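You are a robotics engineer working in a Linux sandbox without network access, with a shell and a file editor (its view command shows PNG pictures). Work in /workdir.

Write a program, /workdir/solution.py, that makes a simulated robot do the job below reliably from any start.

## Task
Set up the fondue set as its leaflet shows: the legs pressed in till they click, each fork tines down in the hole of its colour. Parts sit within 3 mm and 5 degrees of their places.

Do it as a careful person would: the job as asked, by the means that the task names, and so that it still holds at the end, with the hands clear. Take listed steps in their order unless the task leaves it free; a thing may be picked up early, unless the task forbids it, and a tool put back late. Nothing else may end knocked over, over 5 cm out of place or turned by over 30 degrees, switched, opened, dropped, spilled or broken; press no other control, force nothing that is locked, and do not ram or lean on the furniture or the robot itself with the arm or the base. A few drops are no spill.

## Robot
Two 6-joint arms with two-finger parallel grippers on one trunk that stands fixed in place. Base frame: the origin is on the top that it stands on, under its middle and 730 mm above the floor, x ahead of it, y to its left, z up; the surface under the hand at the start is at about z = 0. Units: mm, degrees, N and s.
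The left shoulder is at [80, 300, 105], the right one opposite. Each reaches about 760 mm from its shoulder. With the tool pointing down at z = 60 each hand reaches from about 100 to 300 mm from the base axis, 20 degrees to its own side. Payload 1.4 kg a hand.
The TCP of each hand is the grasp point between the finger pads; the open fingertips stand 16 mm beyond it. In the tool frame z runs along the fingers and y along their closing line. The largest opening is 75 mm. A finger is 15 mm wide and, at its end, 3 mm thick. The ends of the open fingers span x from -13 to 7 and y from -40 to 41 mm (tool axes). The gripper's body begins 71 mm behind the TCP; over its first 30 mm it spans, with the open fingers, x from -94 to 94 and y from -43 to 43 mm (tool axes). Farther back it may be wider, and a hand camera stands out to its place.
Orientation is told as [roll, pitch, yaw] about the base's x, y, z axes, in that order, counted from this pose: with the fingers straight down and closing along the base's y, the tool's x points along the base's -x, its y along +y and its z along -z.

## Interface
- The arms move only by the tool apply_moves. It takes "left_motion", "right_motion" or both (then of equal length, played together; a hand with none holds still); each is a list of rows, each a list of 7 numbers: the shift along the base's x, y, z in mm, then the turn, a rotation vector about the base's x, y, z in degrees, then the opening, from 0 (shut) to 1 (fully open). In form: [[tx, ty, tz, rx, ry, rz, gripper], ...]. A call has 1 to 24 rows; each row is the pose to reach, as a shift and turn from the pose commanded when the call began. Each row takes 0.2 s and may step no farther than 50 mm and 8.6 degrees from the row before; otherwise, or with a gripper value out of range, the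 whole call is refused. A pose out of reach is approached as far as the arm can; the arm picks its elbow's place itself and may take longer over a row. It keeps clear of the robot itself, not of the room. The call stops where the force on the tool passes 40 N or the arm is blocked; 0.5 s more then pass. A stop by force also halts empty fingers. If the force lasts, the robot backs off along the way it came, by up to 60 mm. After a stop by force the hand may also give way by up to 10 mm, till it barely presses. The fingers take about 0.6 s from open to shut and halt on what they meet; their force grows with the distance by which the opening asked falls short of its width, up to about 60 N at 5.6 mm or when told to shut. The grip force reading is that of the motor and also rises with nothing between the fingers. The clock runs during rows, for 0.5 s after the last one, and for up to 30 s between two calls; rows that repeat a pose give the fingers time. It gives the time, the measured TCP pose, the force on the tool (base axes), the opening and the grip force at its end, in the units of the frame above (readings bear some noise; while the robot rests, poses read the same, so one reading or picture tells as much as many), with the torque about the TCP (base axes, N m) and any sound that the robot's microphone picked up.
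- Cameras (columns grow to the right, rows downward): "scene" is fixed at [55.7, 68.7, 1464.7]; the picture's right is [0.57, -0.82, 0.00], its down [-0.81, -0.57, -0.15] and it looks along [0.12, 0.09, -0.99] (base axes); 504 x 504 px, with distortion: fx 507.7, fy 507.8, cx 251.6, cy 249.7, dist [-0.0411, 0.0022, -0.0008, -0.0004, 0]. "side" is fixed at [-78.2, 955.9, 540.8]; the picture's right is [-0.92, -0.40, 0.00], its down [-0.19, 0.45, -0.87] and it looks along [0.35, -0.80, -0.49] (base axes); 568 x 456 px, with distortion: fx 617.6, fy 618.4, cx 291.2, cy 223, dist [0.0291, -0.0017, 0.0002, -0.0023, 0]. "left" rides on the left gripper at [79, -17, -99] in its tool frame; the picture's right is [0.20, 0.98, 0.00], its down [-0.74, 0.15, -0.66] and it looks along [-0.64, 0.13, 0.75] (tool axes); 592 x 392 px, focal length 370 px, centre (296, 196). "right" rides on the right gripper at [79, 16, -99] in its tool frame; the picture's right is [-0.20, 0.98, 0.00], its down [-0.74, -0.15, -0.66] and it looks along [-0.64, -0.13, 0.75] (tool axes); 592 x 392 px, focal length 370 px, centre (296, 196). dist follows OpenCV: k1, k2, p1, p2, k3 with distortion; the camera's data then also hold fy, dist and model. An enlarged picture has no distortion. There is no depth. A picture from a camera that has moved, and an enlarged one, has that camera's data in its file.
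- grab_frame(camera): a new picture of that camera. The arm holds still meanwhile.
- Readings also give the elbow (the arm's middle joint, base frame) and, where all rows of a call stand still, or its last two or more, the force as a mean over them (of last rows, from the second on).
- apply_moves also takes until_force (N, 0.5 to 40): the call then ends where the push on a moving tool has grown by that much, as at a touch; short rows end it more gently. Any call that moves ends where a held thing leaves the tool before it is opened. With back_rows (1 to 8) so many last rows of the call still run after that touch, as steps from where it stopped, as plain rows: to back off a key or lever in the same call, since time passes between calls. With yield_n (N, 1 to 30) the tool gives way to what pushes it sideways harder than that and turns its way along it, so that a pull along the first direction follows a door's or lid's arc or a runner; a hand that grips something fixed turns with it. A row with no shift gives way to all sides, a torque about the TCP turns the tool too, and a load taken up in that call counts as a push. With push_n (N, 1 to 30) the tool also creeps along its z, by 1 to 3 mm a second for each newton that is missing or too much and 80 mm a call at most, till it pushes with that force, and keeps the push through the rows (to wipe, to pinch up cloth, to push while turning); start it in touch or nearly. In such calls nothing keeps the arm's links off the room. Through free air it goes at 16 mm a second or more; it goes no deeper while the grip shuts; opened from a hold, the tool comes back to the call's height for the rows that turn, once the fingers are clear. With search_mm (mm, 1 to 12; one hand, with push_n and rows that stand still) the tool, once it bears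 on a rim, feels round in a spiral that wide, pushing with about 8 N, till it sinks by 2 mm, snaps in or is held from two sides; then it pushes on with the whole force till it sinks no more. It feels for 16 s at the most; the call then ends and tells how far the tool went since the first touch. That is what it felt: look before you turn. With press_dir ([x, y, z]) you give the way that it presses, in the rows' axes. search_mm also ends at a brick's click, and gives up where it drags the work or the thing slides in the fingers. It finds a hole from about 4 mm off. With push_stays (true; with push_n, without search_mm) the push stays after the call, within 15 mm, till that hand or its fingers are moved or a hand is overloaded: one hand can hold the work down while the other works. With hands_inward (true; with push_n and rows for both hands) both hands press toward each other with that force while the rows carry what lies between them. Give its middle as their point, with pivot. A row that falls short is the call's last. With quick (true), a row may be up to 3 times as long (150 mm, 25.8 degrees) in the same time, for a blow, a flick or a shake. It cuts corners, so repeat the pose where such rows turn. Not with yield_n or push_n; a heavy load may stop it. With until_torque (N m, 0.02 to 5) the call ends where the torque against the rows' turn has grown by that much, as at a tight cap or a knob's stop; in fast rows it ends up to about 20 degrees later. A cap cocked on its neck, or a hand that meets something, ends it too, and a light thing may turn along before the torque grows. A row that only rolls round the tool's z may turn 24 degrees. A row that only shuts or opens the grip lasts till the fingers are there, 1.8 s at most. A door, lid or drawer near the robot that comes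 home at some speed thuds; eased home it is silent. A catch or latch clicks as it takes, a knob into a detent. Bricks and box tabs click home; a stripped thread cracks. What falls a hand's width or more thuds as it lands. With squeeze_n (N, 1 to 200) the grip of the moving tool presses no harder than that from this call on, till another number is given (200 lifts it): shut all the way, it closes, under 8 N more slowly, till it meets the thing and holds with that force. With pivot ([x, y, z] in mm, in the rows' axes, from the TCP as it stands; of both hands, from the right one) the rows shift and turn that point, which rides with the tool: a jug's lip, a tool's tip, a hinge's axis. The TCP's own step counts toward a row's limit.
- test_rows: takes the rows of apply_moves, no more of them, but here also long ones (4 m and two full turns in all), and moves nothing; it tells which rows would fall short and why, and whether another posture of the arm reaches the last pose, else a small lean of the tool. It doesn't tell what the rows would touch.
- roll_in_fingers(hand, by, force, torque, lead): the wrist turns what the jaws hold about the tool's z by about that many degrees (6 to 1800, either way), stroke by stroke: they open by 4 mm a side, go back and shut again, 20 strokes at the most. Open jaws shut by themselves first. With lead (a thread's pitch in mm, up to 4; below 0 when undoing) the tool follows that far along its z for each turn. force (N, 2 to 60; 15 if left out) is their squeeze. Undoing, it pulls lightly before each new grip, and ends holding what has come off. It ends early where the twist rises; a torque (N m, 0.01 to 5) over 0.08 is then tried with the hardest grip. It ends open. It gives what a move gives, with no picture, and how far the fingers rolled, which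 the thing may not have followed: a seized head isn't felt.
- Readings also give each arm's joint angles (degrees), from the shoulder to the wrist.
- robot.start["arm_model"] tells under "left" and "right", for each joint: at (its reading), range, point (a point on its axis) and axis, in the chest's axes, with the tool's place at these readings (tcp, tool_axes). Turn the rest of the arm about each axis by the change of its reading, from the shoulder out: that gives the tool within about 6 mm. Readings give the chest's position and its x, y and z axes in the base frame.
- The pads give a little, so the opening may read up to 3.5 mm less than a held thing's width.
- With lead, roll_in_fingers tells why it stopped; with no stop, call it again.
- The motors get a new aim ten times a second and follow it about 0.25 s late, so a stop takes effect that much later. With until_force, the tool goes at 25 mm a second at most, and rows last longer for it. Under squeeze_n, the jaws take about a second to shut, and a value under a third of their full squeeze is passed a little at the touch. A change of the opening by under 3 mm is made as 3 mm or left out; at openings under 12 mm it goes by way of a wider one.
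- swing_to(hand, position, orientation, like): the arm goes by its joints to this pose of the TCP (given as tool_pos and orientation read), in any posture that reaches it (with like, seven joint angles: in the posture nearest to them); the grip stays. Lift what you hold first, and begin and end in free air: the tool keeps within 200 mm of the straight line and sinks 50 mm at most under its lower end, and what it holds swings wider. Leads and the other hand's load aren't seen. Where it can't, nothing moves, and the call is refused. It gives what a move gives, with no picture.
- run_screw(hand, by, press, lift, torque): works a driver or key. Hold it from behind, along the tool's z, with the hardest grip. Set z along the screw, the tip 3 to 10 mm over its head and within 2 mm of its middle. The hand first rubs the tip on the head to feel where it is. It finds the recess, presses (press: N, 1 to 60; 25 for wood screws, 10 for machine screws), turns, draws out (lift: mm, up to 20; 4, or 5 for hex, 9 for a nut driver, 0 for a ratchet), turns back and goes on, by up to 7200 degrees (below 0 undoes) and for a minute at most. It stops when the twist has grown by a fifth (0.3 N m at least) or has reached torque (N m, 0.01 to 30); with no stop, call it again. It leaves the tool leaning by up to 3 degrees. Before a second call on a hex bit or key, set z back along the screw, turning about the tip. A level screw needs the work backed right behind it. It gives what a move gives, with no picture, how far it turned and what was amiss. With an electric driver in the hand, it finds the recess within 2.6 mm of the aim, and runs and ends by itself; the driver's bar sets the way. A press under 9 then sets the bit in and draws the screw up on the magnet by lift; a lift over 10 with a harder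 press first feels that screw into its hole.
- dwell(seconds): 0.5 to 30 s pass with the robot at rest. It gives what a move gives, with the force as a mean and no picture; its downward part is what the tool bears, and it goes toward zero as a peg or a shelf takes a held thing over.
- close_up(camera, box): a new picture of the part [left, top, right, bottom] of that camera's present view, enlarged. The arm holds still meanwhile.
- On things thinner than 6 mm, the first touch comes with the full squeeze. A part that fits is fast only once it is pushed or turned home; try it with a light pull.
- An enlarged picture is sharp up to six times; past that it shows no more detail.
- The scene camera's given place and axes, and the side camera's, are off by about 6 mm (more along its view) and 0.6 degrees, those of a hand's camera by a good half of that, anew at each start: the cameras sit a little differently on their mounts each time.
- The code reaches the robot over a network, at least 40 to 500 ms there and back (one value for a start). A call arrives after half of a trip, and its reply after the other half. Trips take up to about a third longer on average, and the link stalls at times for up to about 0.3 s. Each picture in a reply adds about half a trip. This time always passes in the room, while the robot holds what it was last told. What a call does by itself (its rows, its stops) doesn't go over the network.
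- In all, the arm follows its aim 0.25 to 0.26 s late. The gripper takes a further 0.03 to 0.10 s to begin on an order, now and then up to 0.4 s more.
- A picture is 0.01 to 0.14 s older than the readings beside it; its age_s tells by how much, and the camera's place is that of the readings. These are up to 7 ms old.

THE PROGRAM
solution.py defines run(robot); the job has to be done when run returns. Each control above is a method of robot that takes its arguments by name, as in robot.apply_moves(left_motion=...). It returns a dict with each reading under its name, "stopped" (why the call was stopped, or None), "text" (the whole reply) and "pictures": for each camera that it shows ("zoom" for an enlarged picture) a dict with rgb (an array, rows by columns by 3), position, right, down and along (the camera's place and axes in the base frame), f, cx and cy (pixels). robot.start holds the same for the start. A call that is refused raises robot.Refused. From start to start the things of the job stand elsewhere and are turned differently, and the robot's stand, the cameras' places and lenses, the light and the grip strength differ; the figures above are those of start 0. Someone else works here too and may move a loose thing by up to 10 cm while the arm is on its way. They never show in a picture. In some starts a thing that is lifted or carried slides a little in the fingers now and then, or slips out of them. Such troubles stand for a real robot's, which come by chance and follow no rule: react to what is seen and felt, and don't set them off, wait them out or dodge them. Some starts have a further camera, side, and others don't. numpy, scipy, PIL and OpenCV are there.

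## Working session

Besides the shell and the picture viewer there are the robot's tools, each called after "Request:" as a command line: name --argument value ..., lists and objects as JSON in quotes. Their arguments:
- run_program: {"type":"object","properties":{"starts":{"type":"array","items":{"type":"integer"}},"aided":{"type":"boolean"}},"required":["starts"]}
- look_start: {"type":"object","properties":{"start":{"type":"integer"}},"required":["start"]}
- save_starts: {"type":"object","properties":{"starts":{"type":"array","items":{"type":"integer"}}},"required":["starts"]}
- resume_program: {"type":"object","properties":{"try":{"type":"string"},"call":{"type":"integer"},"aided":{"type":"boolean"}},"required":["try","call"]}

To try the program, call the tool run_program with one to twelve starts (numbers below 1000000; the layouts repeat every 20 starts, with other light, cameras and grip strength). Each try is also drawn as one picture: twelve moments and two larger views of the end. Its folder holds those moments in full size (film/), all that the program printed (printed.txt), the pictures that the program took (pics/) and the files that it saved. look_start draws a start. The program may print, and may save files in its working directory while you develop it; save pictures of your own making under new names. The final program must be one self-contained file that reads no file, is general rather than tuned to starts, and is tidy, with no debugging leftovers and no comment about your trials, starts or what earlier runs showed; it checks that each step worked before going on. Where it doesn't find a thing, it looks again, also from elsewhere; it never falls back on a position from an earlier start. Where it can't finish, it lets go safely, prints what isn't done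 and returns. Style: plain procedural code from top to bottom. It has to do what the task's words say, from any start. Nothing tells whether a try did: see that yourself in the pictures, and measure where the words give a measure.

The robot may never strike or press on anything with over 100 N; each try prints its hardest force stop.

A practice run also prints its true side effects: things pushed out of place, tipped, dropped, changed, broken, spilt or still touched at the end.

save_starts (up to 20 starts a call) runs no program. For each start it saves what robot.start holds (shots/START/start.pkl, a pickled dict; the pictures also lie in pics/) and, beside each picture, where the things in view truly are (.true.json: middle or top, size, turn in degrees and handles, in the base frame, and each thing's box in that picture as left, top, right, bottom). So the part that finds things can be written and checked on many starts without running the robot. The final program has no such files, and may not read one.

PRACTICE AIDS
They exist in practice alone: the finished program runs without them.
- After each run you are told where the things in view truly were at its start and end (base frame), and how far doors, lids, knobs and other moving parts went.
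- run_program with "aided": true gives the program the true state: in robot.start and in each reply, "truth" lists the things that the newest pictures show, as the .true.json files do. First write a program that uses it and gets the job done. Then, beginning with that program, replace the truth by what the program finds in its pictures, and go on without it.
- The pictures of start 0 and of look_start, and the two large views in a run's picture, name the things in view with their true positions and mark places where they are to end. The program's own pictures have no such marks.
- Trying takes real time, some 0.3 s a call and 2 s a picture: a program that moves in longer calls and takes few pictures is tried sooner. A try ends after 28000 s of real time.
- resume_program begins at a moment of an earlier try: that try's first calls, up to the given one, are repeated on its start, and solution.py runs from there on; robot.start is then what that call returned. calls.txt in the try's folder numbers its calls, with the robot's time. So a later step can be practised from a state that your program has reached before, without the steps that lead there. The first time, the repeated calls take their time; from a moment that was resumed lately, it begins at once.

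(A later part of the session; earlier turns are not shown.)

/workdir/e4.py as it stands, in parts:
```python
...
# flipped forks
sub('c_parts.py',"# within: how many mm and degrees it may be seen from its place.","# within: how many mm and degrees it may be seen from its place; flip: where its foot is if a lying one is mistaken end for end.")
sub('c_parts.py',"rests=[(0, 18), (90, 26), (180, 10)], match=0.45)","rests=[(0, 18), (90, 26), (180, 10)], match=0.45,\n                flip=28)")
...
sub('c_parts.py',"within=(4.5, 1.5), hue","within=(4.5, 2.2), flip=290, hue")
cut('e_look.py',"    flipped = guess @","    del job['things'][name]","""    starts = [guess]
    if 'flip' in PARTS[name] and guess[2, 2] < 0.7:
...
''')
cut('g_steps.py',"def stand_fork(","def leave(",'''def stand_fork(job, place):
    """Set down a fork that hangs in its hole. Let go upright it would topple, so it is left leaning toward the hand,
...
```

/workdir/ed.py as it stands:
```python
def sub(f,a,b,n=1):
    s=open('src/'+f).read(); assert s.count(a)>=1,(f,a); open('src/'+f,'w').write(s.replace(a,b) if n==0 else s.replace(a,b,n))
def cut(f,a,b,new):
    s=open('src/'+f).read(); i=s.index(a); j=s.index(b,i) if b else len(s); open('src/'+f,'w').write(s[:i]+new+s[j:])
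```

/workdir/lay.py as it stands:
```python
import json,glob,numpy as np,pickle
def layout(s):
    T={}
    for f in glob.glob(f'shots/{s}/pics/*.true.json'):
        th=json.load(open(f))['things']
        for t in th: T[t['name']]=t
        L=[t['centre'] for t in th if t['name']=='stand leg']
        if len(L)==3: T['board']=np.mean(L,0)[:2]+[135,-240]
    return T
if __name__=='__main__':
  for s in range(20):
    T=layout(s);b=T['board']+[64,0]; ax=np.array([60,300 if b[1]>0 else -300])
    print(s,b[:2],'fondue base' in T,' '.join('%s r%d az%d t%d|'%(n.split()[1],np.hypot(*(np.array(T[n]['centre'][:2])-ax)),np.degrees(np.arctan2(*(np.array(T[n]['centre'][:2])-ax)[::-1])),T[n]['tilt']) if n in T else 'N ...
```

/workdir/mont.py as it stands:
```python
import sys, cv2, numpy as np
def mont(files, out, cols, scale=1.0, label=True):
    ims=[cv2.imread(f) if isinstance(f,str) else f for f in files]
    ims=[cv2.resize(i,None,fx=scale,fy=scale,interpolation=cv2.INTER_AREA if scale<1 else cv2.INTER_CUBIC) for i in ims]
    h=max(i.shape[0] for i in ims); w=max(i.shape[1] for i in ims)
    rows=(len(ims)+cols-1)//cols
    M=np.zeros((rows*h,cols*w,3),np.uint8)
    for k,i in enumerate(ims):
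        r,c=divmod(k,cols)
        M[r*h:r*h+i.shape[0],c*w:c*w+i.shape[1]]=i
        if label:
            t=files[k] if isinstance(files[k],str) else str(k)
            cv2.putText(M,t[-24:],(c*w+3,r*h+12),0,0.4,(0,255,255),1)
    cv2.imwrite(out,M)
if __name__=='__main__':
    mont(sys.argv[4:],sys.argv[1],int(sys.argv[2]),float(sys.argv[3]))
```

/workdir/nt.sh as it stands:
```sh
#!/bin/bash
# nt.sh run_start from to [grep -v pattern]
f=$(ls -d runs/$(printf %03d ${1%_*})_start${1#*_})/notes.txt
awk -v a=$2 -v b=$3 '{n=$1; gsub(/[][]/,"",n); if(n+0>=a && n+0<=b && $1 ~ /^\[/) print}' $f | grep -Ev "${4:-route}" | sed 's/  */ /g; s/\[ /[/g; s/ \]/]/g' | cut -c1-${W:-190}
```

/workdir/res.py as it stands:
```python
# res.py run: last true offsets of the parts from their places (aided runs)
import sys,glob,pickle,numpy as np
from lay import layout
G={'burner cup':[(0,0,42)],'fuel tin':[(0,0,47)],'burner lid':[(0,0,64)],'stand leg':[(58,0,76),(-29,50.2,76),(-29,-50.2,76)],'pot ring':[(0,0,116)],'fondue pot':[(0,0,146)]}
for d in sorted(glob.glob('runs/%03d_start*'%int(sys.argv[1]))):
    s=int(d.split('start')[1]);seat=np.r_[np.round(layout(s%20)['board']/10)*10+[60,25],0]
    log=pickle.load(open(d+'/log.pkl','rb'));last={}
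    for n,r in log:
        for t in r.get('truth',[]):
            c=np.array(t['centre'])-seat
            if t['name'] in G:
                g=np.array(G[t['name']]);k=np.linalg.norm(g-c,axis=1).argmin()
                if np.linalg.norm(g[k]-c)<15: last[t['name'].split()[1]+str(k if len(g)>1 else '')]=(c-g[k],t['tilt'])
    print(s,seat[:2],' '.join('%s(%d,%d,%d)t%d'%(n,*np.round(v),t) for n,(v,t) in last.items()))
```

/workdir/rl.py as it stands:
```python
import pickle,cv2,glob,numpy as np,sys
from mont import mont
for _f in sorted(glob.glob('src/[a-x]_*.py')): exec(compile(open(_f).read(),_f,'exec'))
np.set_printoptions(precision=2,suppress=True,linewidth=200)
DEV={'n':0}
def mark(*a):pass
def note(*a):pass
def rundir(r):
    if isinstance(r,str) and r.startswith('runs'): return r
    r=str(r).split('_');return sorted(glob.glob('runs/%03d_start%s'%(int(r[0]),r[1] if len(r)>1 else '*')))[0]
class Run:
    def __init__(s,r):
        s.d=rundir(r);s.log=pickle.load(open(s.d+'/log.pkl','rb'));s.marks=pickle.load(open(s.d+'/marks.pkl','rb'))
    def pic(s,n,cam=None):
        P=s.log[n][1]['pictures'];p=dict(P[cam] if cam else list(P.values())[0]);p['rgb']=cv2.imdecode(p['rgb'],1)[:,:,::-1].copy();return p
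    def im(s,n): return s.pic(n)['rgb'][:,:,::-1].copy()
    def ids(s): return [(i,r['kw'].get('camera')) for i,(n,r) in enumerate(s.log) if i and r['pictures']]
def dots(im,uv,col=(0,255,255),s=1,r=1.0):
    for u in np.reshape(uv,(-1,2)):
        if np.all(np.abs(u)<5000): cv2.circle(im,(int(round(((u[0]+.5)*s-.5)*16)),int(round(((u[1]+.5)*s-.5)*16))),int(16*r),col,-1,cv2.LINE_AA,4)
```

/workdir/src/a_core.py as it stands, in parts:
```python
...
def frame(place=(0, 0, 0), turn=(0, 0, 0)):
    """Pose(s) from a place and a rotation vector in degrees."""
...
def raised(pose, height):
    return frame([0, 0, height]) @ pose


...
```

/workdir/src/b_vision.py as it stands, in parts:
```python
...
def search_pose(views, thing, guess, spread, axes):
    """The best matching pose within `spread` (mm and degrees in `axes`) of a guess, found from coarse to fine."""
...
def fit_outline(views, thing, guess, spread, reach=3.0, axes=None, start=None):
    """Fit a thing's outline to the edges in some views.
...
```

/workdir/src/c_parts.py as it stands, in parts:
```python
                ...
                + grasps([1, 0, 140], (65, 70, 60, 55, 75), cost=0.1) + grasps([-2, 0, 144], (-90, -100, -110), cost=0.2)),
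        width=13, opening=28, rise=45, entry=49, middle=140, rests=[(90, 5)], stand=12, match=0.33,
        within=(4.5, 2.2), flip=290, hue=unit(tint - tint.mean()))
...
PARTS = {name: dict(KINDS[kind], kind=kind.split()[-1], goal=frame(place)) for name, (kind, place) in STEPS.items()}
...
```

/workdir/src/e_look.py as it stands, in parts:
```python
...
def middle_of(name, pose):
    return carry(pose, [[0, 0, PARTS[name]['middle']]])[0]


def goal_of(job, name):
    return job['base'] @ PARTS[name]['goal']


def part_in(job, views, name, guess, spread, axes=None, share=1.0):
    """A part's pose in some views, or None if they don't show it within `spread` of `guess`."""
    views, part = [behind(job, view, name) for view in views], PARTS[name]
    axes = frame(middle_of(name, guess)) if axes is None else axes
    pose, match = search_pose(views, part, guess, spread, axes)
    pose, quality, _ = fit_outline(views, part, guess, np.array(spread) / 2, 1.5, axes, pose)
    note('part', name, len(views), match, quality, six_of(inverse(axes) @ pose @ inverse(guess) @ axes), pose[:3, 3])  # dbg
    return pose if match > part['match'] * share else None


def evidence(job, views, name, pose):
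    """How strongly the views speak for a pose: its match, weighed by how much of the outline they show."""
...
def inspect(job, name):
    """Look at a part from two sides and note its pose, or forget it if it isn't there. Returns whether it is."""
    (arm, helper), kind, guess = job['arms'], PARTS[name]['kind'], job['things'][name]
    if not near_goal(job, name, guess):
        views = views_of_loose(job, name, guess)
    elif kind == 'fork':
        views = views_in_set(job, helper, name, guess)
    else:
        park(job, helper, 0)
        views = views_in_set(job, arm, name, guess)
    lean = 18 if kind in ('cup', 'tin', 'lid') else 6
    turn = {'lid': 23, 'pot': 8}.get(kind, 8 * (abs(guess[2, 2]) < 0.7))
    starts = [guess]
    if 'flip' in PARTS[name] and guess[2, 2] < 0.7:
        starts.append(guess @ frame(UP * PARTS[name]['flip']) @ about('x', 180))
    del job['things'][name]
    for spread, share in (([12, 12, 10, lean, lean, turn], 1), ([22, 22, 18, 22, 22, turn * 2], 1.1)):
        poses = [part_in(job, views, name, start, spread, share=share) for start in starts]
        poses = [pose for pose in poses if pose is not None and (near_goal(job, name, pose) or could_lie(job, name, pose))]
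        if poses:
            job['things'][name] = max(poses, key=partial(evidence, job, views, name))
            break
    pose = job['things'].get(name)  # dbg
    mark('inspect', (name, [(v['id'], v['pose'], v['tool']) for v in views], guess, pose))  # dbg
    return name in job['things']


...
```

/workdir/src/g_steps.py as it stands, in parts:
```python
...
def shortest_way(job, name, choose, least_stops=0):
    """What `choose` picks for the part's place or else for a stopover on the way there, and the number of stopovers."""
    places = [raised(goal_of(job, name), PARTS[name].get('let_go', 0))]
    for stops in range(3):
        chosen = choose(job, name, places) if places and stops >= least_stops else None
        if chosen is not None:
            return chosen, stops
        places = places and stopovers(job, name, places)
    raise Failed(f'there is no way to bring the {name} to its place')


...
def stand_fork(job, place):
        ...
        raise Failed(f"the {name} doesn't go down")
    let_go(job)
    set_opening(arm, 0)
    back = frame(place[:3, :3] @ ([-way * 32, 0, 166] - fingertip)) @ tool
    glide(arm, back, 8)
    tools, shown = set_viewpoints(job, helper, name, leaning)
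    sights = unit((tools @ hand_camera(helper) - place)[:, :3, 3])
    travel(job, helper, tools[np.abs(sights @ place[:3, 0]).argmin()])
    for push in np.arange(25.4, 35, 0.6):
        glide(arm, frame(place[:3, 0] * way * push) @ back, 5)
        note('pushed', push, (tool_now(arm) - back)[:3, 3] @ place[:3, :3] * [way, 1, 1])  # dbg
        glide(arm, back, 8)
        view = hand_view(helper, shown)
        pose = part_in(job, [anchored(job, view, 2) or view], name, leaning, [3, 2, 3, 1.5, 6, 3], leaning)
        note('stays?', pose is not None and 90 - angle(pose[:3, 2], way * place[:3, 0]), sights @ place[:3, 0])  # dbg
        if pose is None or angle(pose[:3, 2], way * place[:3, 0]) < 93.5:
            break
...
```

```bash
cd /workdir && grep -n "FAILED\|in place" runs/018_start70/notes.txt | cut -c1-170 | head -30; python3 res.py 18 | cut -c1-260
```

```text
93:[57] in place? cup [-259.12 -135.72  -26.4 ] [-2.48  1.35  0.03]
129:[80] in place? cup [ 1.3   0.07 -0.39] [ 0.11 -2.18  0.  ]
137:[84] in place? tin [-150.07    5.34  -21.11] [ 0.44  0.27 -0.  ]
177:[109] in place? tin [0.27 1.92 0.01] [-0.04  0.39  0.  ]
204:[133] in place? lid [-135.71  -85.72  -36.16] [-1.11  1.02  0.01]
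229:[149] FAILED lid the lid doesn't go down
257:[165] FAILED lid the lid doesn't go down
296:[188] in place? lid [-0.43  0.35 -0.74] [-0.13 -0.07 -0.  ]
304:[192] in place? leg 1 [-257.44  218.03  -13.43] [ 0.62  1.46 -0.01]
348:[222] in place? leg 2 [-169.3   117.01  -14.15] [ 0.5   1.12 -0.  ]
382:[246] in place? leg 3 [-170.36  317.23  -12.07] [ 0.68  0.91 -0.01]
415:[270] in place? ring [  45.02 -272.67  -99.26] [ 0.76 -0.11  0.  ]
451:[293] in place? ring [-1.08 -0.74 -0.39] [ 0.42  0.52 -0.  ]
460:[298] in place? pot [  15.64  233.72 -104.73] [ 0.41 -2.09 75.75]
508:[329] in place? pot [ 0.34 -0.89 -1.06] [-0.15 -0.38 -3.69]
559:[361] in place? pot [ 1.99 -2.39 -1.59] [-1.    1.07  1.66]
611:[394] in place? pot [-1.02  1.    0.74] [0.76 0.41 6.95]
664:[428] in place? pot [ 0.41 -1.   -0.59] [-0.19 -0.43 -2.57]
674:[432] in place? red fork [-133.16 -168.25  -55.18] [  0.27 -88.17   0.14]
795:[500] in place? red fork [ 2.66 -0.68 -1.44] [-0.11  0.1   0.  ]
804:[504] in place? yellow fork [-84.85 -90.34 -50.  ] [ 69.86 -68.55  68.7 ]
809:[506] FAILED yellow fork the yellow fork is no longer where it was
841:[531] in place? yellow fork [-99.4  -82.57 -54.66] [  0.63 -87.79  -0.24]
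947:[592] in place? yellow fork [ 2.47 -0.48 -0.55] [-0.03  0.39  0.  ]
956:[596] in place? green fork [ -59.74 -213.83  -57.84] [  0.52 -89.47   0.08]
1060:[655] in place? green fork [ 2.32  0.58 -1.37] [-0.09  0.17  0.  ]
1070:[659] in place? blue fork [ -26.87 -125.18  -53.21] [ -1.16 -88.91   0.9 ]
1175:[720] in place? blue fork [ 2.34  0.31 -0.5 ] [-0.09  0.38  0.  ]
57 [430. 265.] cup(0,1,0)t0 tin(1,2,0)t0 lid(0,1,0)t0 leg0(0,0,0)t0 leg1(0,0,0)t0 leg2(0,0,0)t0 ring(0,0,0)t0 pot(1,-1,0)t0
61 [ 430. -135.] cup(1,1,0)t0 tin(1,0,0)t0 lid(0,0,0)t0 leg0(0,0,0)t0 leg1(0,0,0)t0 leg2(0,0,0)t0 ring(0,1,0)t0 pot(0,-1,0)t0
63 [380. 315.] cup(0,1,0)t0 tin(-1,1,0)t0 lid(1,1,0)t0 leg0(0,0,0)t0 leg1(0,0,0)t0 leg2(0,0,0)t0 ring(-1,0,0)t180 pot(0,0,0)t0
67 [430. 215.] cup(-1,0,0)t0 tin(-1,1,0)t0 lid(0,0,0)t0 leg0(0,0,0)t0 leg1(0,0,0)t0 leg2(0,0,0)t0 ring(0,1,0)t0 pot(0,0,0)t0
68 [430. 265.] cup(-1,1,0)t0 tin(1,0,0)t0 lid(0,1,0)t0 leg0(0,0,0)t0 leg1(0,0,0)t0 leg2(0,0,0)t0 ring(-1,0,0)t0 pot(0,-2,0)t0
69 [380. 315.] cup(0,1,0)t0 tin(1,2,0)t0 lid(-1,0,0)t0 leg0(0,0,0)t0 leg1(0,0,0)t0 leg2(0,0,0)t0 ring(0,0,0)t0 pot(1,-1,0)t0
70 [380. 315.] cup(-1,1,0)t0 tin(0,2,0)t0 lid(-1,0,0)t0 leg0(0,0,0)t0 leg1(0,0,0)t0 leg2(0,0,0)t0 ring(0,1,0)t0 pot(0,-1,0)t0
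72 [380. 315.] cup(1,-1,0)t0 tin(1,0,0)t0 lid(1,0,0)t0 leg0(0,0,0)t0 leg1(0,0,0)t0 leg2(0,0,0)t0 ring(1,0,0)t0 pot(1,0,0)t0
```

```bash
cd /workdir && W=210 ./nt.sh 18_70 134 188 "route|viewpoints"; python3 - <<'E'
from rl import *
R=Run('18_70')
for i in range(75,190):
    for t in R.log[i][1].get('truth',[]):
        if any(k in t['name'] for k in ('cup','tin','lid','burner')) and t['centre'][0]>340 and t['centre'][1]>280 : print(i,t['name'][:14],t['centre'],t.get('tilt'),end=' ; ')
E
```

```text
[134] play left 4 315.90 at [231.31 226.09 107.45] lag [-1.01 -0.89 -0.11] F [-2.3, 1.4, -0.9] w 33.90 0.00 
[135] part lid 1 0.98 0.94 [2.84 1.06 -3.32 -0.02 0.03 0.07] [235.05 228.01 9.21]
[136] play left 6 318.30 at [235.58 228.75 75.36] lag [0.41 0.81 1.09] F [-0.9, 0.2, 2.0] w 33.90 0.10 
[137] part lid 1 0.99 0.98 [-0.08 0.1 -0.07 -0.02 0.04 0.06] [234.96 228.11 9.14]
[138] play left 6 320.70 at [235.05 228.41 43.77] lag [-0.04 0.31 -0.42] F [-0.9, -0.1, 1.1] w 33.90 0.00 
[139] play left 2 321.90 at [234.85 228.31 43.38] lag [-0.24 0.21 -0.82] F [-0.8, 0.4, 1.7] w 14.20 52.80 
[140] play left 7 323.90 at [235.35 228.23 87.52] lag [0.27 0.12 -1.66] F [-1.6, 2.2, -1.3] w 14.20 52.50 
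[141] held lid near [0.49 0.38 0.15 -0.18 0.07 0.15] gain 1.00 0.94 [0.51 0.37 0.1 -0.22 0.11 0.14]
[141] place lid 36 1.00 [367.91 312.65 48.7 0. 0. 40.08]
[142] play left 10 327.30 at [367.87 313.84 119.15] lag [-0.33 1.63 0.] F [5.3, 0.0, 1.7] w 14.20 53.40 
[143] held lid near [-0.14 0.04 0.19 -0.01 0. 0.22] gain 1.00 0.91 [-0.13 0.05 0.18 0.03 0. 0.25]
[144] play left 5 329.60 at [368.17 311.62 105.39] lag [-0.02 -0.67 0.21] F [0.8, 0.5, 0.7] w 14.20 53.00 
[144] bring 22 [-0.55 -0.38 22.26 0.18 0.2 -0.09]
[145] held lid near [-0.01 0.05 -0.12 0.15 0.12 0.41] gain 1.00 0.89 [0.02 0.06 -0.18 0.26 0.13 0.48]
[145] base 0.82 [0.02 -0. -0.06 0.01 -0.06 -0.1]
[146] play left 3 331.60 at [368.13 312.05 99.9] lag [0.03 -0.23 -0.25] F [-4.3, 0.3, -1.0] w 14.20 53.20 
[146] bring 17 [-0.25 -0.07 16.83 0.21 0.25 0.13]
[148] play left 4 333.20 at [368.27 312.87 90.62] lag [0.16 0.65 0.57] F [0.5, -1.0, 0.7] w 14.20 52.40 
[148] bring 7 [0.57 0.25 7.54 -0.17 -0.09 0.22]
[149] play left 4 334.60 at [367.83 313.38 86.95] lag [-0.3 1.21 5.98] F [2.2, -1.7, 16.8] w 14.60 52.80 
[149] bring -2 [0.74 0.87 3.88 -0.27 -0.39 0.32]
[149] FAILED lid the lid doesn't go down
[150] play left 9 337.10 at [368.11 313.58 141.53] lag [0.28 0.21 -0.41] F [-2.2, -0.4, -1.7] w 14.60 52.90 
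[150] place lid 36 1.00 [367.91 312.65 48.7 0. 0. 40.08]
[151] play left 2 338.20 at [367.96 313.36 120.48] lag [-0.23 1.13 1.4] F [-0.2, 0.1, 1.2] w 14.60 53.50 
[152] held lid near [-0.45 -0.04 0.02 -0.33 1.55 1.78] gain 1.03 0.90 [-0.48 -0.1 -0.07 -0.32 1.79 2.03]
[153] play left 5 340.40 at [367.95 311.43 104.63] lag [-0.22 -0.87 -0.49] F [-1.6, 0.6, -0.5] w 14.60 52.60 
[153] bring 22 [-0.69 -0.49 21.49 0. -0.04 0.01]
[154] held lid near [-0.45 -0.06 -0.02 -0.3 1.58 1.84] gain 1.02 0.85 [-0.48 -0.1 -0.1 -0.26 1.84 2.09]
[154] base 0.76 [-0.1 0.36 -0.28 0.05 -0.05 -0.1]
[155] play right 24 346.60 at [382.92 113.48 217.58] lag [0.47 0.04 1.9] F [-2.6, -1.8, -0.2] w 75.00 0.10 
[156] play right 2 347.70 at [368.39 149.92 214.73] lag [1.19 -0.08 2.88] F [-6.1, -8.3, -5.8] w 75.00 0.10 
[158] play right 24 353.30 at [227.86 136.83 212.71] lag [-1.04 -0.49 -2.77] F [3.1, 3.2, 2.1] w 75.00 0.10 
[159] play right 10 355.90 at [231.53 202.6 193.3] lag [-0.94 -0.81 -1.96] F [-2.0, -3.6, -0.3] w 75.00 0.00 
[161] play right 17 360.20 at [246.24 -301.75 210.82] lag [-0.09 1.13 0.02] F [0.4, 1.3, -1.5] w 75.00 0.10 
[161] base 0.91 [-0.78 0.42 -1.07 -0.04 -0.13 0.14]
[161] base 0.99 [-0.35 1.68 -1.33 -0.05 0.08 0.05]
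[161] part lid 2 0.77 0.89 [-1.38 -0.43 0.23 -0.04 2.26 1.5] [367.87 311.44 70.37]
[162] play left 3 362.00 at [367.09 312.3 98.6] lag [0.33 -0.43 -1.6] F [4.2, -0.5, 1.5] w 14.60 52.50 
[162] bring 17 [0. -0.4 15.42 0.16 0.01 0.]
[164] play left 4 363.60 at [367.14 312.93 90.9] lag [0.36 0.24 0.72] F [1.3, -0.2, 0.4] w 14.60 52.90 
[164] bring 7 [0.48 0.03 7.71 0.1 -0.07 0.1]
[165] play left 4 365.10 at [366.6 312.85 87.14] lag [-0.2 0.21 6.03] F [1.8, -1.2, 15.0] w 14.60 53.50 
[165] bring -2 [0.16 0.2 3.96 -0.07 -0.32 0.2]
[165] FAILED lid the lid doesn't go down
[166] play left 9 367.50 at [367. 312.84 142.76] lag [0.38 0.01 0.59] F [-5.9, 0.0, -4.6] w 14.60 53.00 
[166] place lid 36 0.99 [367.91 312.65 48.7 0. 0. 40.08]
[167] play left 2 368.60 at [366.69 312.61 118.41] lag [-0.08 -0.05 -0.78] F [4.4, 0.7, 1.0] w 14.60 53.00 
[168] held lid near [0.57 0.28 -0.31 -0.53 0.87 1.33] gain 1.02 0.88 [0.59 0.26 -0.4 -0.48 1.02 1.44]
[169] play left 5 370.90 at [367.4 312.02 106.28] lag [0.62 -0.65 1.12] F [0.2, 0.2, 0.9] w 14.60 52.90 
[169] bring 22 [0.11 -1.01 23.1 -0.19 -0.06 -0.07]
[170] held lid near [0.74 0.25 -0.62 -0.31 0.98 1.4] gain 1.01 0.87 [0.66 0.27 -0.56 -0.19 1.28 1.56]
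[170] base 0.79 [-0.15 0.9 -0.14 -0.02 -0.02 -0.01]
[171] play right 21 376.50 at [224.46 198.98 179.3] lag [1.16 -0.2 0.35] F [0.9, -1.2, 2.7] w 75.00 0.00 
[173] play right 24 382.30 at [322.72 129.87 134.36] lag [-1.92 2.05 0.12] F [3.0, 4.2, 0.4] w 75.00 0.00 
[174] play right 12 385.40 at [362.67 123.62 167.29] lag [-1.13 0.56 -1.05] F [1.8, 2.9, 0.0] w 75.00 0.00 
[176] play right 24 391.00 at [328.56 -254.95 225.85] lag [-0.17 0.75 0.9] F [3.5, 1.0, 3.6] w 75.00 0.20 
[177] play right 7 393.10 at [246.31 -302.54 212.55] lag [0.01 0.33 1.72] F [3.2, -0.6, 3.5] w 75.00 0.10 
[177] base 0.96 [0.17 1.16 -1.35 -0.14 0.15 -0.02]
[177] base 0.85 [2.11 1.01 -0.75 0.05 -0.14 -0.07]
[177] part lid 2 0.74 0.90 [0.08 -0.49 0.45 0.07 1.05 1.] [368.01 311.08 71.81]
[178] play left 3 395.00 at [366.85 313.21 100.68] lag [0.09 0.03 -0.04] F [2.0, -0.9, 1.1] w 14.40 52.80 
[178] bring 17 [-0.07 0.16 17.03 0.3 0.26 0.38]
[180] play left 4 396.60 at [366.19 314.02 89.44] lag [-0.58 0.9 -1.23] F [2.8, -0.5, 1.2] w 14.40 53.00 
[180] bring 7 [0.01 1.01 5.8 -0.04 0.12 0.44]
[181] play left 4 398.10 at [366.03 314.29 82.08] lag [-0.74 1.17 0.49] F [3.5, 0.3, 3.6] w 14.40 53.00 
[181] bring -2 [0.27 1.31 -1.56 -0.05 -0.24 0.47]
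[183] play left 2 399.50 at [365.62 313.82 81.18] lag [-1.14 0.67 -0.41] F [1.5, -0.3, 2.9] w 26.40 0.00 
[184] play left 6 401.30 at [366.21 314.5 123.23] lag [-0.55 1.37 -0.35] F [-1.3, -0.8, -2.5] w 26.40 0.00 
[185] play left 4 403.80 at [318.3 304.52 139.45] lag [-0.14 0.26 -1.06] F [2.5, 1.9, 0.2] w 26.40 0.10 
[187] play left 18 408.30 at [358.6 337.82 151.88] lag [-0.21 -1.44 0.84] F [-1.9, 1.1, -1.4] w 26.40 0.10 
[188] base 0.95 [0.82 0.28 0.22 0.18 -0.23 0.]
[188] base 0.99 [-0.51 0.32 -0.09 0.32 -0.22 -0.04]
[188] part lid 2 0.81 0.85 [0.24 -0.81 0.82 -0.17 0.08 -1.33] [367.52 312.98 47.96]
[188] evidence lid [0.84 0.84] [113, 115]
[188] in place? lid [-0.43 0.35 -0.74] [-0.13 -0.07 -0.]
75 burner cup [380.0, 315.0, 42.0] 0 ; 76 burner cup [380.0, 315.0, 42.0] 0 ; 77 burner cup [380.0, 315.0, 42.0] 0 ; 78 burner cup [380.0, 315.0, 42.0] 0 ; 79 burner cup [380.0, 315.0, 42.0] 0 ; 80 burner cup [380.0, 315.0, 42.0] 0 ; 81 burner cup [380.0, 315.0, 42.0] 0 ; 82 burner cup [380.0, 315.0, 42.0] 0 ; 83 burner cup [380.0, 315.0, 42.0] 0 ; 84 burner cup [380.0, 315.0, 42.0] 0 ; 85 burner cup [380.0, 315.0, 42.0] 0 ; 86 burner cup [380.0, 315.0, 42.0] 0 ; 87 burner cup [380.0, 315.0, 42.0] 0 ; 88 burner cup [380.0, 315.0, 42.0] 0 ; 89 burner cup [380.0, 315.0, 42.0] 0 ; 90 burner cup [380.0, 315.0, 42.0] 0 ; 91 burner cup [380.0, 315.0, 42.0] 0 ; 92 burner cup [380.0, 315.0, 42.0] 0 ; 93 burner cup [380.0, 315.0, 42.0] 0 ; 93 fuel tin [380.0, 315.0, 95.0] 0 ; 94 burner cup [380.0, 315.0, 42.0] 0 ; 94 fuel tin [380.0, 315.0, 95.0] 0 ; 95 burner cup [380.0, 315.0, 42.0] 0 ; 95 fuel tin [381.0, 314.0, 78.0] 0 ; 96 burner cup [380.0, 315.0, 42.0] 0 ; 96 fuel tin [381.0, 314.0, 78.0] 0 ; 97 burner cup [380.0, 315.0, 42.0] 0 ; 97 fuel tin [382.0, 314.0, 72.0] 0 ; 98 burner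 cup [380.0, 315.0, 42.0] 0 ; 98 fuel tin [381.0, 313.0, 73.0] 0 ; 99 burner cup [380.0, 315.0, 42.0] 0 ; 99 fuel tin [381.0, 313.0, 73.0] 0 ; 100 burner cup [380.0, 315.0, 42.0] 0 ; 100 fuel tin [380.0, 314.0, 63.0] 0 ; 101 burner cup [380.0, 315.0, 42.0] 0 ; 101 fuel tin [381.0, 314.0, 48.0] 0 ; 102 burner cup [380.0, 315.0, 42.0] 0 ; 102 fuel tin [381.0, 314.0, 48.0] 0 ; 103 burner cup [380.0, 315.0, 42.0] 0 ; 103 fuel tin [381.0, 314.0, 48.0] 0 ; 104 burner cup [380.0, 317.0, 43.0] 3 ; 104 fuel tin [380.0, 318.0, 48.0] 3 ; 105 burner cup [380.0, 317.0, 42.0] 0 ; 105 fuel tin [380.0, 317.0, 47.0] 0 ; 106 burner cup [380.0, 317.0, 42.0] 0 ; 106 fuel tin [380.0, 317.0, 47.0] 0 ; 107 burner cup [380.0, 317.0, 42.0] 0 ; 107 fuel tin [380.0, 317.0, 47.0] 0 ; 108 burner cup [380.0, 317.0, 42.0] 0 ; 108 fuel tin [380.0, 317.0, 47.0] 0 ; 109 burner cup [380.0, 317.0, 42.0] 0 ; 109 fuel tin [380.0, 317.0, 47.0] 0 ; 110 burner cup [380.0, 317.0, 42.0] 0 ; 110 fuel tin [380.0, 317.0, 47.0] 0 ; 111 burner cup [380.0, 317.0, 42.0] 0 ; 111 fuel tin [380.0, 317.0, 47.0] 0 ; 112 burner cup [380.0, 317.0, 42.0] 0 ; 112 fuel tin [380.0, 317.0, 47.0] 0 ; 113 burner cup [380.0, 317.0, 42.0] 0 ; 113 fuel tin [380.0, 317.0, 47.0] 0 ; 114 burner cup [380.0, 317.0, 42.0] 0 ; 114 fuel tin [380.0, 317.0, 47.0] 0 ; 115 burner cup [380.0, 317.0, 42.0] 0 ; 115 fuel tin [380.0, 317.0, 47.0] 0 ; 116 burner cup [380.0, 317.0, 42.0] 0 ; 116 fuel tin [380.0, 317.0, 47.0] 0 ; 117 burner cup [380.0, 317.0, 42.0] 0 ; 117 fuel tin [380.0, 317.0, 47.0] 0 ; 118 burner cup [380.0, 317.0, 42.0] 0 ; 118 fuel tin [380.0, 317.0, 47.0] 0 ; 119 burner cup [380.0, 317.0, 42.0] 0 ; 119 fuel tin [380.0, 317.0, 47.0] 0 ; 120 burner cup [380.0, 317.0, 42.0] 0 ; 120 fuel tin [380.0, 317.0, 47.0] 0 ; 121 burner cup [380.0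, 317.0, 42.0] 0 ; 121 fuel tin [380.0, 317.0, 47.0] 0 ; 122 burner cup [380.0, 317.0, 42.0] 0 ; 122 fuel tin [380.0, 317.0, 47.0] 0 ; 123 burner cup [380.0, 317.0, 42.0] 0 ; 123 fuel tin [380.0, 317.0, 47.0] 0 ; 124 burner cup [380.0, 317.0, 42.0] 0 ; 124 fuel tin [380.0, 317.0, 47.0] 0 ; 125 burner cup [380.0, 317.0, 42.0] 0 ; 125 fuel tin [380.0, 317.0, 47.0] 0 ; 126 burner cup [380.0, 317.0, 42.0] 0 ; 126 fuel tin [380.0, 317.0, 47.0] 0 ; 127 burner cup [380.0, 317.0, 42.0] 0 ; 127 fuel tin [380.0, 317.0, 47.0] 0 ; 128 burner cup [380.0, 317.0, 42.0] 0 ; 128 fuel tin [380.0, 317.0, 47.0] 0 ; 129 burner cup [380.0, 317.0, 42.0] 0 ; 129 fuel tin [380.0, 317.0, 47.0] 0 ; 130 burner cup [380.0, 317.0, 42.0] 0 ; 130 fuel tin [380.0, 317.0, 47.0] 0 ; 131 burner cup [380.0, 317.0, 42.0] 0 ; 131 fuel tin [380.0, 317.0, 47.0] 0 ; 132 burner cup [380.0, 317.0, 42.0] 0 ; 132 fuel tin [380.0, 317.0, 47.0] 0 ; 133 burner cup [380.0, 317.0, 42.0] 0 ; 133 fuel tin [380.0, 317.0, 47.0] 0 ; 134 burner cup [380.0, 317.0, 42.0] 0 ; 134 fuel tin [380.0, 317.0, 47.0] 0 ; 135 burner cup [380.0, 317.0, 42.0] 0 ; 135 fuel tin [380.0, 317.0, 47.0] 0 ; 136 burner cup [380.0, 317.0, 42.0] 0 ; 136 fuel tin [380.0, 317.0, 47.0] 0 ; 137 burner cup [380.0, 317.0, 42.0] 0 ; 137 fuel tin [380.0, 317.0, 47.0] 0 ; 138 burner cup [380.0, 317.0, 42.0] 0 ; 138 fuel tin [380.0, 317.0, 47.0] 0 ; 139 burner cup [380.0, 317.0, 42.0] 0 ; 139 fuel tin [380.0, 317.0, 47.0] 0 ; 140 burner cup [380.0, 317.0, 42.0] 0 ; 140 fuel tin [380.0, 317.0, 47.0] 0 ; 141 burner cup [380.0, 317.0, 42.0] 0 ; 141 fuel tin [380.0, 317.0, 47.0] 0 ; 142 burner cup [380.0, 317.0, 42.0] 0 ; 142 fuel tin [380.0, 317.0, 47.0] 0 ; 142 burner lid [380.0, 316.0, 100.0] 0 ; 143 burner cup [380.0, 317.0, 42.0] 0 ; 143 fuel tin [380.0, 317.0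, 47.0] 0 ; 143 burner lid [380.0, 316.0, 100.0] 0 ; 144 burner cup [380.0, 317.0, 42.0] 0 ; 144 fuel tin [380.0, 317.0, 47.0] 0 ; 144 burner lid [381.0, 314.0, 87.0] 0 ; 145 burner cup [380.0, 317.0, 42.0] 0 ; 145 fuel tin [380.0, 317.0, 47.0] 0 ; 145 burner lid [381.0, 314.0, 87.0] 0 ; 146 burner cup [380.0, 317.0, 42.0] 0 ; 146 fuel tin [380.0, 317.0, 47.0] 0 ; 146 burner lid [380.0, 314.0, 81.0] 0 ; 147 burner cup [380.0, 317.0, 42.0] 0 ; 147 fuel tin [380.0, 317.0, 47.0] 0 ; 147 burner lid [381.0, 314.0, 81.0] 0 ; 148 burner cup [380.0, 317.0, 42.0] 0 ; 148 fuel tin [380.0, 317.0, 47.0] 0 ; 148 burner lid [381.0, 314.0, 72.0] 0 ; 149 burner cup [380.0, 317.0, 43.0] 2 ; 149 fuel tin [380.0, 317.0, 48.0] 2 ; 149 burner lid [381.0, 314.0, 70.0] 2 ; 150 burner cup [380.0, 316.0, 42.0] 0 ; 150 fuel tin [380.0, 317.0, 47.0] 0 ; 150 burner lid [381.0, 315.0, 123.0] 1 ; 151 burner cup [380.0, 316.0, 42.0] 0 ; 151 fuel tin [380.0, 317.0, 47.0] 0 ; 151 burner lid [380.0, 315.0, 102.0] 2 ; 152 burner cup [380.0, 316.0, 42.0] 0 ; 152 fuel tin [380.0, 317.0, 47.0] 0 ; 152 burner lid [380.0, 315.0, 102.0] 2 ; 153 burner cup [380.0, 316.0, 42.0] 0 ; 153 fuel tin [380.0, 317.0, 47.0] 0 ; 153 burner lid [380.0, 314.0, 86.0] 2 ; 154 burner cup [380.0, 316.0, 42.0] 0 ; 154 fuel tin [380.0, 317.0, 47.0] 0 ; 154 burner lid [380.0, 314.0, 86.0] 2 ; 155 burner cup [380.0, 316.0, 42.0] 0 ; 155 fuel tin [380.0, 317.0, 47.0] 0 ; 155 burner lid [381.0, 314.0, 86.0] 2 ; 156 burner cup [380.0, 316.0, 42.0] 0 ; 156 fuel tin [380.0, 317.0, 47.0] 0 ; 156 burner lid [381.0, 314.0, 86.0] 2 ; 157 burner cup [380.0, 316.0, 42.0] 0 ; 157 fuel tin [380.0, 317.0, 47.0] 0 ; 157 burner lid [381.0, 314.0, 86.0] 2 ; 158 burner cup [380.0, 316.0, 42.0] 0 ; 158 fuel tin [380.0, 317.0, 47.0] 0 ; 158 burner lid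 [381.0, 314.0, 86.0] 2 ; 159 burner cup [380.0, 316.0, 42.0] 0 ; 159 fuel tin [380.0, 317.0, 47.0] 0 ; 159 burner lid [381.0, 314.0, 86.0] 2 ; 160 burner cup [380.0, 316.0, 42.0] 0 ; 160 fuel tin [380.0, 317.0, 47.0] 0 ; 160 burner lid [381.0, 314.0, 86.0] 2 ; 161 burner cup [380.0, 316.0, 42.0] 0 ; 161 fuel tin [380.0, 317.0, 47.0] 0 ; 161 burner lid [381.0, 314.0, 86.0] 2 ; 162 burner cup [380.0, 316.0, 42.0] 0 ; 162 fuel tin [380.0, 317.0, 47.0] 0 ; 162 burner lid [380.0, 313.0, 80.0] 0 ; 163 burner cup [380.0, 316.0, 42.0] 0 ; 163 fuel tin [380.0, 317.0, 47.0] 0 ; 163 burner lid [380.0, 313.0, 80.0] 0 ; 164 burner cup [380.0, 316.0, 42.0] 0 ; 164 fuel tin [380.0, 317.0, 47.0] 0 ; 164 burner lid [380.0, 313.0, 73.0] 0 ; 165 burner cup [379.0, 317.0, 42.0] 2 ; 165 fuel tin [380.0, 317.0, 47.0] 2 ; 165 burner lid [380.0, 314.0, 70.0] 1 ; 166 burner cup [380.0, 316.0, 42.0] 0 ; 166 fuel tin [380.0, 317.0, 47.0] 0 ; 166 burner lid [380.0, 314.0, 124.0] 1 ; 167 burner cup [380.0, 316.0, 42.0] 0 ; 167 fuel tin [380.0, 317.0, 47.0] 0 ; 167 burner lid [380.0, 313.0, 100.0] 1 ; 168 burner cup [380.0, 316.0, 42.0] 0 ; 168 fuel tin [380.0, 317.0, 47.0] 0 ; 168 burner lid [380.0, 313.0, 100.0] 1 ; 169 burner cup [380.0, 316.0, 42.0] 0 ; 169 fuel tin [380.0, 317.0, 47.0] 0 ; 169 burner lid [380.0, 314.0, 88.0] 1 ; 170 burner cup [380.0, 316.0, 42.0] 0 ; 170 fuel tin [380.0, 317.0, 47.0] 0 ; 170 burner lid [380.0, 314.0, 88.0] 1 ; 171 burner cup [380.0, 316.0, 42.0] 0 ; 171 fuel tin [380.0, 317.0, 47.0] 0 ; 171 burner lid [380.0, 313.0, 88.0] 1 ; 172 burner cup [380.0, 316.0, 42.0] 0 ; 172 fuel tin [380.0, 317.0, 47.0] 0 ; 172 burner lid [380.0, 313.0, 88.0] 1 ; 173 burner cup [380.0, 316.0, 42.0] 0 ; 173 fuel tin [380.0, 317.0, 47.0] 0 ; 173 burner lid [380.0, 313.0, 88.0] 1 ; 174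 burner cup [380.0, 316.0, 42.0] 0 ; 174 fuel tin [380.0, 317.0, 47.0] 0 ; 174 burner lid [380.0, 314.0, 88.0] 1 ; 175 burner cup [380.0, 316.0, 42.0] 0 ; 175 fuel tin [380.0, 317.0, 47.0] 0 ; 175 burner lid [380.0, 314.0, 88.0] 1 ; 176 burner cup [380.0, 316.0, 42.0] 0 ; 176 fuel tin [380.0, 317.0, 47.0] 0 ; 176 burner lid [380.0, 314.0, 88.0] 1 ; 177 burner cup [380.0, 316.0, 42.0] 0 ; 177 fuel tin [380.0, 317.0, 47.0] 0 ; 177 burner lid [380.0, 314.0, 88.0] 1 ; 178 burner cup [380.0, 316.0, 42.0] 0 ; 178 fuel tin [380.0, 317.0, 47.0] 0 ; 178 burner lid [380.0, 314.0, 82.0] 1 ; 179 burner cup [380.0, 316.0, 42.0] 0 ; 179 fuel tin [380.0, 317.0, 47.0] 0 ; 179 burner lid [380.0, 314.0, 82.0] 1 ; 180 burner cup [380.0, 316.0, 42.0] 0 ; 180 fuel tin [380.0, 317.0, 47.0] 0 ; 180 burner lid [379.0, 315.0, 71.0] 1 ; 181 burner cup [379.0, 316.0, 42.0] 0 ; 181 fuel tin [380.0, 317.0, 47.0] 0 ; 181 burner lid [379.0, 315.0, 64.0] 0 ; 182 burner cup [379.0, 316.0, 42.0] 0 ; 182 fuel tin [380.0, 317.0, 47.0] 0 ; 182 burner lid [379.0, 315.0, 64.0] 0 ; 183 burner cup [379.0, 316.0, 42.0] 0 ; 183 fuel tin [380.0, 317.0, 47.0] 0 ; 183 burner lid [379.0, 315.0, 64.0] 0 ; 184 burner cup [379.0, 316.0, 42.0] 0 ; 184 fuel tin [380.0, 317.0, 47.0] 0 ; 184 burner lid [379.0, 315.0, 64.0] 0 ; 185 burner cup [379.0, 316.0, 42.0] 0 ; 185 fuel tin [380.0, 317.0, 47.0] 0 ; 185 burner lid [379.0, 315.0, 64.0] 0 ; 186 burner cup [379.0, 316.0, 42.0] 0 ; 186 fuel tin [380.0, 317.0, 47.0] 0 ; 186 burner lid [379.0, 315.0, 64.0] 0 ; 187 burner cup [379.0, 316.0, 42.0] 0 ; 187 fuel tin [380.0, 317.0, 47.0] 0 ; 187 burner lid [379.0, 315.0, 64.0] 0 ; 188 burner cup [379.0, 316.0, 42.0] 0 ; 188 fuel tin [380.0, 317.0, 47.0] 0 ; 188 burner lid [379.0, 315.0, 64.0] 0 ; 189 burner cup [379.0, 316.0, 42.0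] 0 ; 189 fuel tin [380.0, 317.0, 47.0] 0 ; 189 burner lid [379.0, 315.0, 64.0] 0 ; 
```

```bash
cd /workdir && W=170 ./nt.sh 18_70 98 106 "route|viewpoints"; cat pt.py; python3 pt.py 18 | cut -c1-330
```

```text
[98] play left 2 251.70 at [368.92 312.86 96.18] lag [0.31 0.33 -0.64] F [-1.9, -0.2, -1.3] w 41.00 53.10 
[98] bring 23 [0.17 0.3 22.4 -0.19 0.08 -0.25]
[100] play left 4 253.30 at [368.16 312.72 86.88] lag [-0.45 0.2 0.07] F [0.7, -1.1, 0.9] w 41.00 52.80 
[100] bring 13 [-0.5 -0.1 13.11 -0.2 0.08 -0.35]
[101] play left 5 255.00 at [368.77 312.36 71.82] lag [0.15 -0.2 0.] F [-0.6, -0.1, -0.1] w 41.00 53.80 
[101] bring -2 [0.17 -0.25 -1.96 -0.19 0.08 -0.35]
[102] play left 2 256.00 at [368.76 312.73 72.03] lag [0.16 0.2 -0.8] F [-0.4, 0.0, -0.3] w 41.00 53.20 
[102] bring -1 [0.02 0.1 -1.75 -0.19 0.1 0.05]
[104] play left 2 257.40 at [368.77 312.33 72.24] lag [0.16 -0.2 -0.6] F [0.2, -1.1, 1.4] w 53.00 0.00 
[105] play left 6 259.30 at [368.54 311.94 113.88] lag [-0.06 -0.6 -0.95] F [-1.7, 0.0, -1.6] w 53.00 0.00 
[106] play left 3 261.70 at [330.14 304.13 132.67] lag [-0.18 0.02 -0.16] F [-2.4, 1.1, -2.8] w 53.00 0.00 
# pt.py RUN: the pot's true state against what the program measured
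import sys,glob,pickle,re,numpy as np
from lay import layout
for d in sorted(glob.glob('runs/%03d_start*'%int(sys.argv[1]))):
    s=int(d.split('start')[1]);seat=np.r_[np.round(layout(s%20)['board']/10)*10+[60,25],146]
    log=pickle.load(open(d+'/log.pkl','rb'));ev=[];last=None;hand='right' if s%20 in (1,11) else 'left';w=75
    for i,(n,r) in enumerate(log):
        w0=w;w=r.get(hand+'_width',w)
        for t in r.get('truth',[]):
            if t['name']=='fondue pot':
                c=np.array(t['centre'])-seat
                v='(%d,%d,%d)y%d t%d'%(*np.round(c),(t['yaw']%180)-90,t['tilt'])
                if np.abs(c).max()<12 and v!=last: ev.append((i,v+('o' if w>12 else '')));last=v
    for l in open(d+'/notes.txt'):
        m=re.match(r'\[(\d+)\] in place\? pot \[(.*?)\] \[(.*?)\]',l)
        if m:
            a,b=np.fromstring(m[2],sep=' '),np.fromstring(m[3],sep=' ')
            if np.abs(a).max()<15: ev.append((int(m[1])+.5,'SEEN(%.1f,%.1f,%.1f)y%.1f'%(*a,b[2])))
    print(s,' '.join('%d:%s'%e for e in sorted(ev))[:700])
57 262:(0,-1,6)y-3 t1 263:(0,-1,1)y-3 t1 265:(1,-1,0)y-3 t0o 271:SEEN(0.4,-1.0,-0.8)y-3.1
61 300:(0,-1,5)y5 t0 301:(0,0,1)y5 t1 303:(0,0,0)y5 t0o 308:SEEN(0.5,-0.2,-0.7)y5.2 314:(0,0,1)y5 t1 331:(0,0,5)y-1 t0 332:(0,0,1)y-1 t1 334:(0,-1,0)y-1 t0o 339:SEEN(0.7,-0.6,-0.9)y0.0
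63 321:(-2,0,6)y5 t0 322:(-1,0,0)y5 t0 324:(0,0,0)y5 t0o 329:SEEN(0.1,-0.4,-1.1)y4.5 335:(0,0,1)y3 t1 351:(0,0,5)y1 t0 352:(0,0,1)y0 t1 354:(0,0,0)y0 t0o 359:SEEN(-1.4,2.0,0.2)y1.7
67 256:(-1,0,5)y-2 t1 257:(0,0,1)y-2 t0 259:(0,0,0)y-2 t0o 264:SEEN(-0.3,1.0,-0.6)y-1.6
68 266:(0,-3,7)y-4 t1 267:(0,-1,1)y-4 t0 269:(0,-1,0)y-4 t0o 274:SEEN(0.6,-0.7,-0.7)y-4.5 280:(1,-1,1)y-3 t1 298:(0,-2,5)y1 t1 299:(0,-2,1)y1 t1 301:(0,-2,0)y1 t0o 306:SEEN(1.1,-1.5,-1.1)y0.1
69 261:(1,-3,5)y-2 t1 262:(0,-1,1)y-1 t1 264:(1,-1,0)y-1 t0o 270:SEEN(1.5,-1.6,-0.7)y-1.2
70 320:(0,-1,6)y-4 t1 321:(0,0,1)y-4 t1 323:(0,0,0)y-4 t0o 329:SEEN(0.3,-0.9,-1.1)y-3.7 335:(0,2,0)y-2 t0 353:(0,-1,6)y4 t0 354:(1,-1,0)y4 t0 361:SEEN(2.0,-2.4,-1.6)y1.7 367:(1,1,0)y6 t0 385:(0,0,6)y6 t0 386:(1,0,0)y6 t0 394:SEEN(-1.0,1.0,0.7)y7.0 401:(1,0,1)y6 t1 419:(-1,-2,6)y-3 t0 420:(0,-1,1)y-2 t0 422:(0,-1,0)y-2 t0o 428:SE
72 265:(1,-3,7)y-5 t1 266:(1,-1,1)y-4 t1 268:(1,-1,0)y-4 t0o 274:SEEN(1.4,-0.6,-0.5)y-7.9 281:(2,0,0)y-3 t0 299:(0,1,5)y7 t0 300:(0,0,1)y7 t1 302:(0,0,0)y7 t0o 307:SEEN(0.9,0.6,-0.8)y6.4 314:(1,1,1)y6 t1 332:(1,-1,7)y-3 t0 333:(0,-1,1)y-3 t1 335:(1,-1,0)y-3 t0o 341:SEEN(1.1,-0.8,-0.6)y-3.6 348:(2,-1,1)y-2 t0 366:(1,1,7)y4 t0 367
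```

```bash
cd /workdir && python3 - <<'E'
from ed import *
sub('g_steps.py',"np.arange(25.4, 35, 0.6)","np.arange(23, 35, 0.6)")
sub('e_look.py',"""    pose, quality, _ = fit_outline(views, part, guess, np.array(spread) / 2, 1.5, axes, pose)
""","""    pose, quality, _ = fit_outline(views, part, guess, np.array(spread) / 2, 1.5, axes, pose)
    if name == 'pot' and len(views) > 1:  # only its small handles tell how it is turned
        upright = frame(middle_of(name, pose))
        start, match = search_pose(views, part, pose, [2, 2, 2, 1, 1, 12], upright)
        pose, quality, _ = fit_outline(views, part, pose, [1, 1, 1, 0.5, 0.5, 6], 1.5, upright, start)
""")
sub('g_steps.py',"""    places = [raised(goal_of(job, name), PARTS[name].get('let_go', 0))]
""","""    places = [raised(goal_of(job, name), PARTS[name].get('let_go', 0))]
    if name == 'lid':  # it has to go over the cup and the tin, which have some play
        places[0][:2, 3] += 0.6 * (job['things']['tin'] - goal_of(job, 'tin'))[:2, 3]
""")
sub('c_parts.py',"stand=12, match=0.33,","stand=12, match=0.39,")
sub('e_look.py',"lean = 18 if kind in ('cup', 'tin', 'lid') else 6","lean = {'cup': 18, 'tin': 18, 'lid': 18, 'fork': 8}.get(kind, 6)")
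E
grep -h "part .* fork" runs/01[78]*/notes.txt | awk '{print $5, $6}' | sort -k2 -n | head -40 | tr '\n' ';'
```

```text
2 -0.06;2 -0.05;2 -0.05;2 -0.04;2 -0.04;2 -0.04;2 -0.04;2 -0.02;2 -0.02;2 -0.02;2 -0.01;2 -0.01;2 -0.01;2 -0.01;2 -0.01;2 -0.01;2 -0.01;2 -0.01;2 -0.01;2 -0.00;2 0.00;2 0.01;2 0.01;2 0.02;2 0.02;2 0.02;2 0.02;2 0.03;2 0.03;2 0.03;2 0.03;2 0.03;2 0.03;2 0.03;2 0.04;2 0.04;2 0.04;2 0.04;2 0.04;2 0.05;
```

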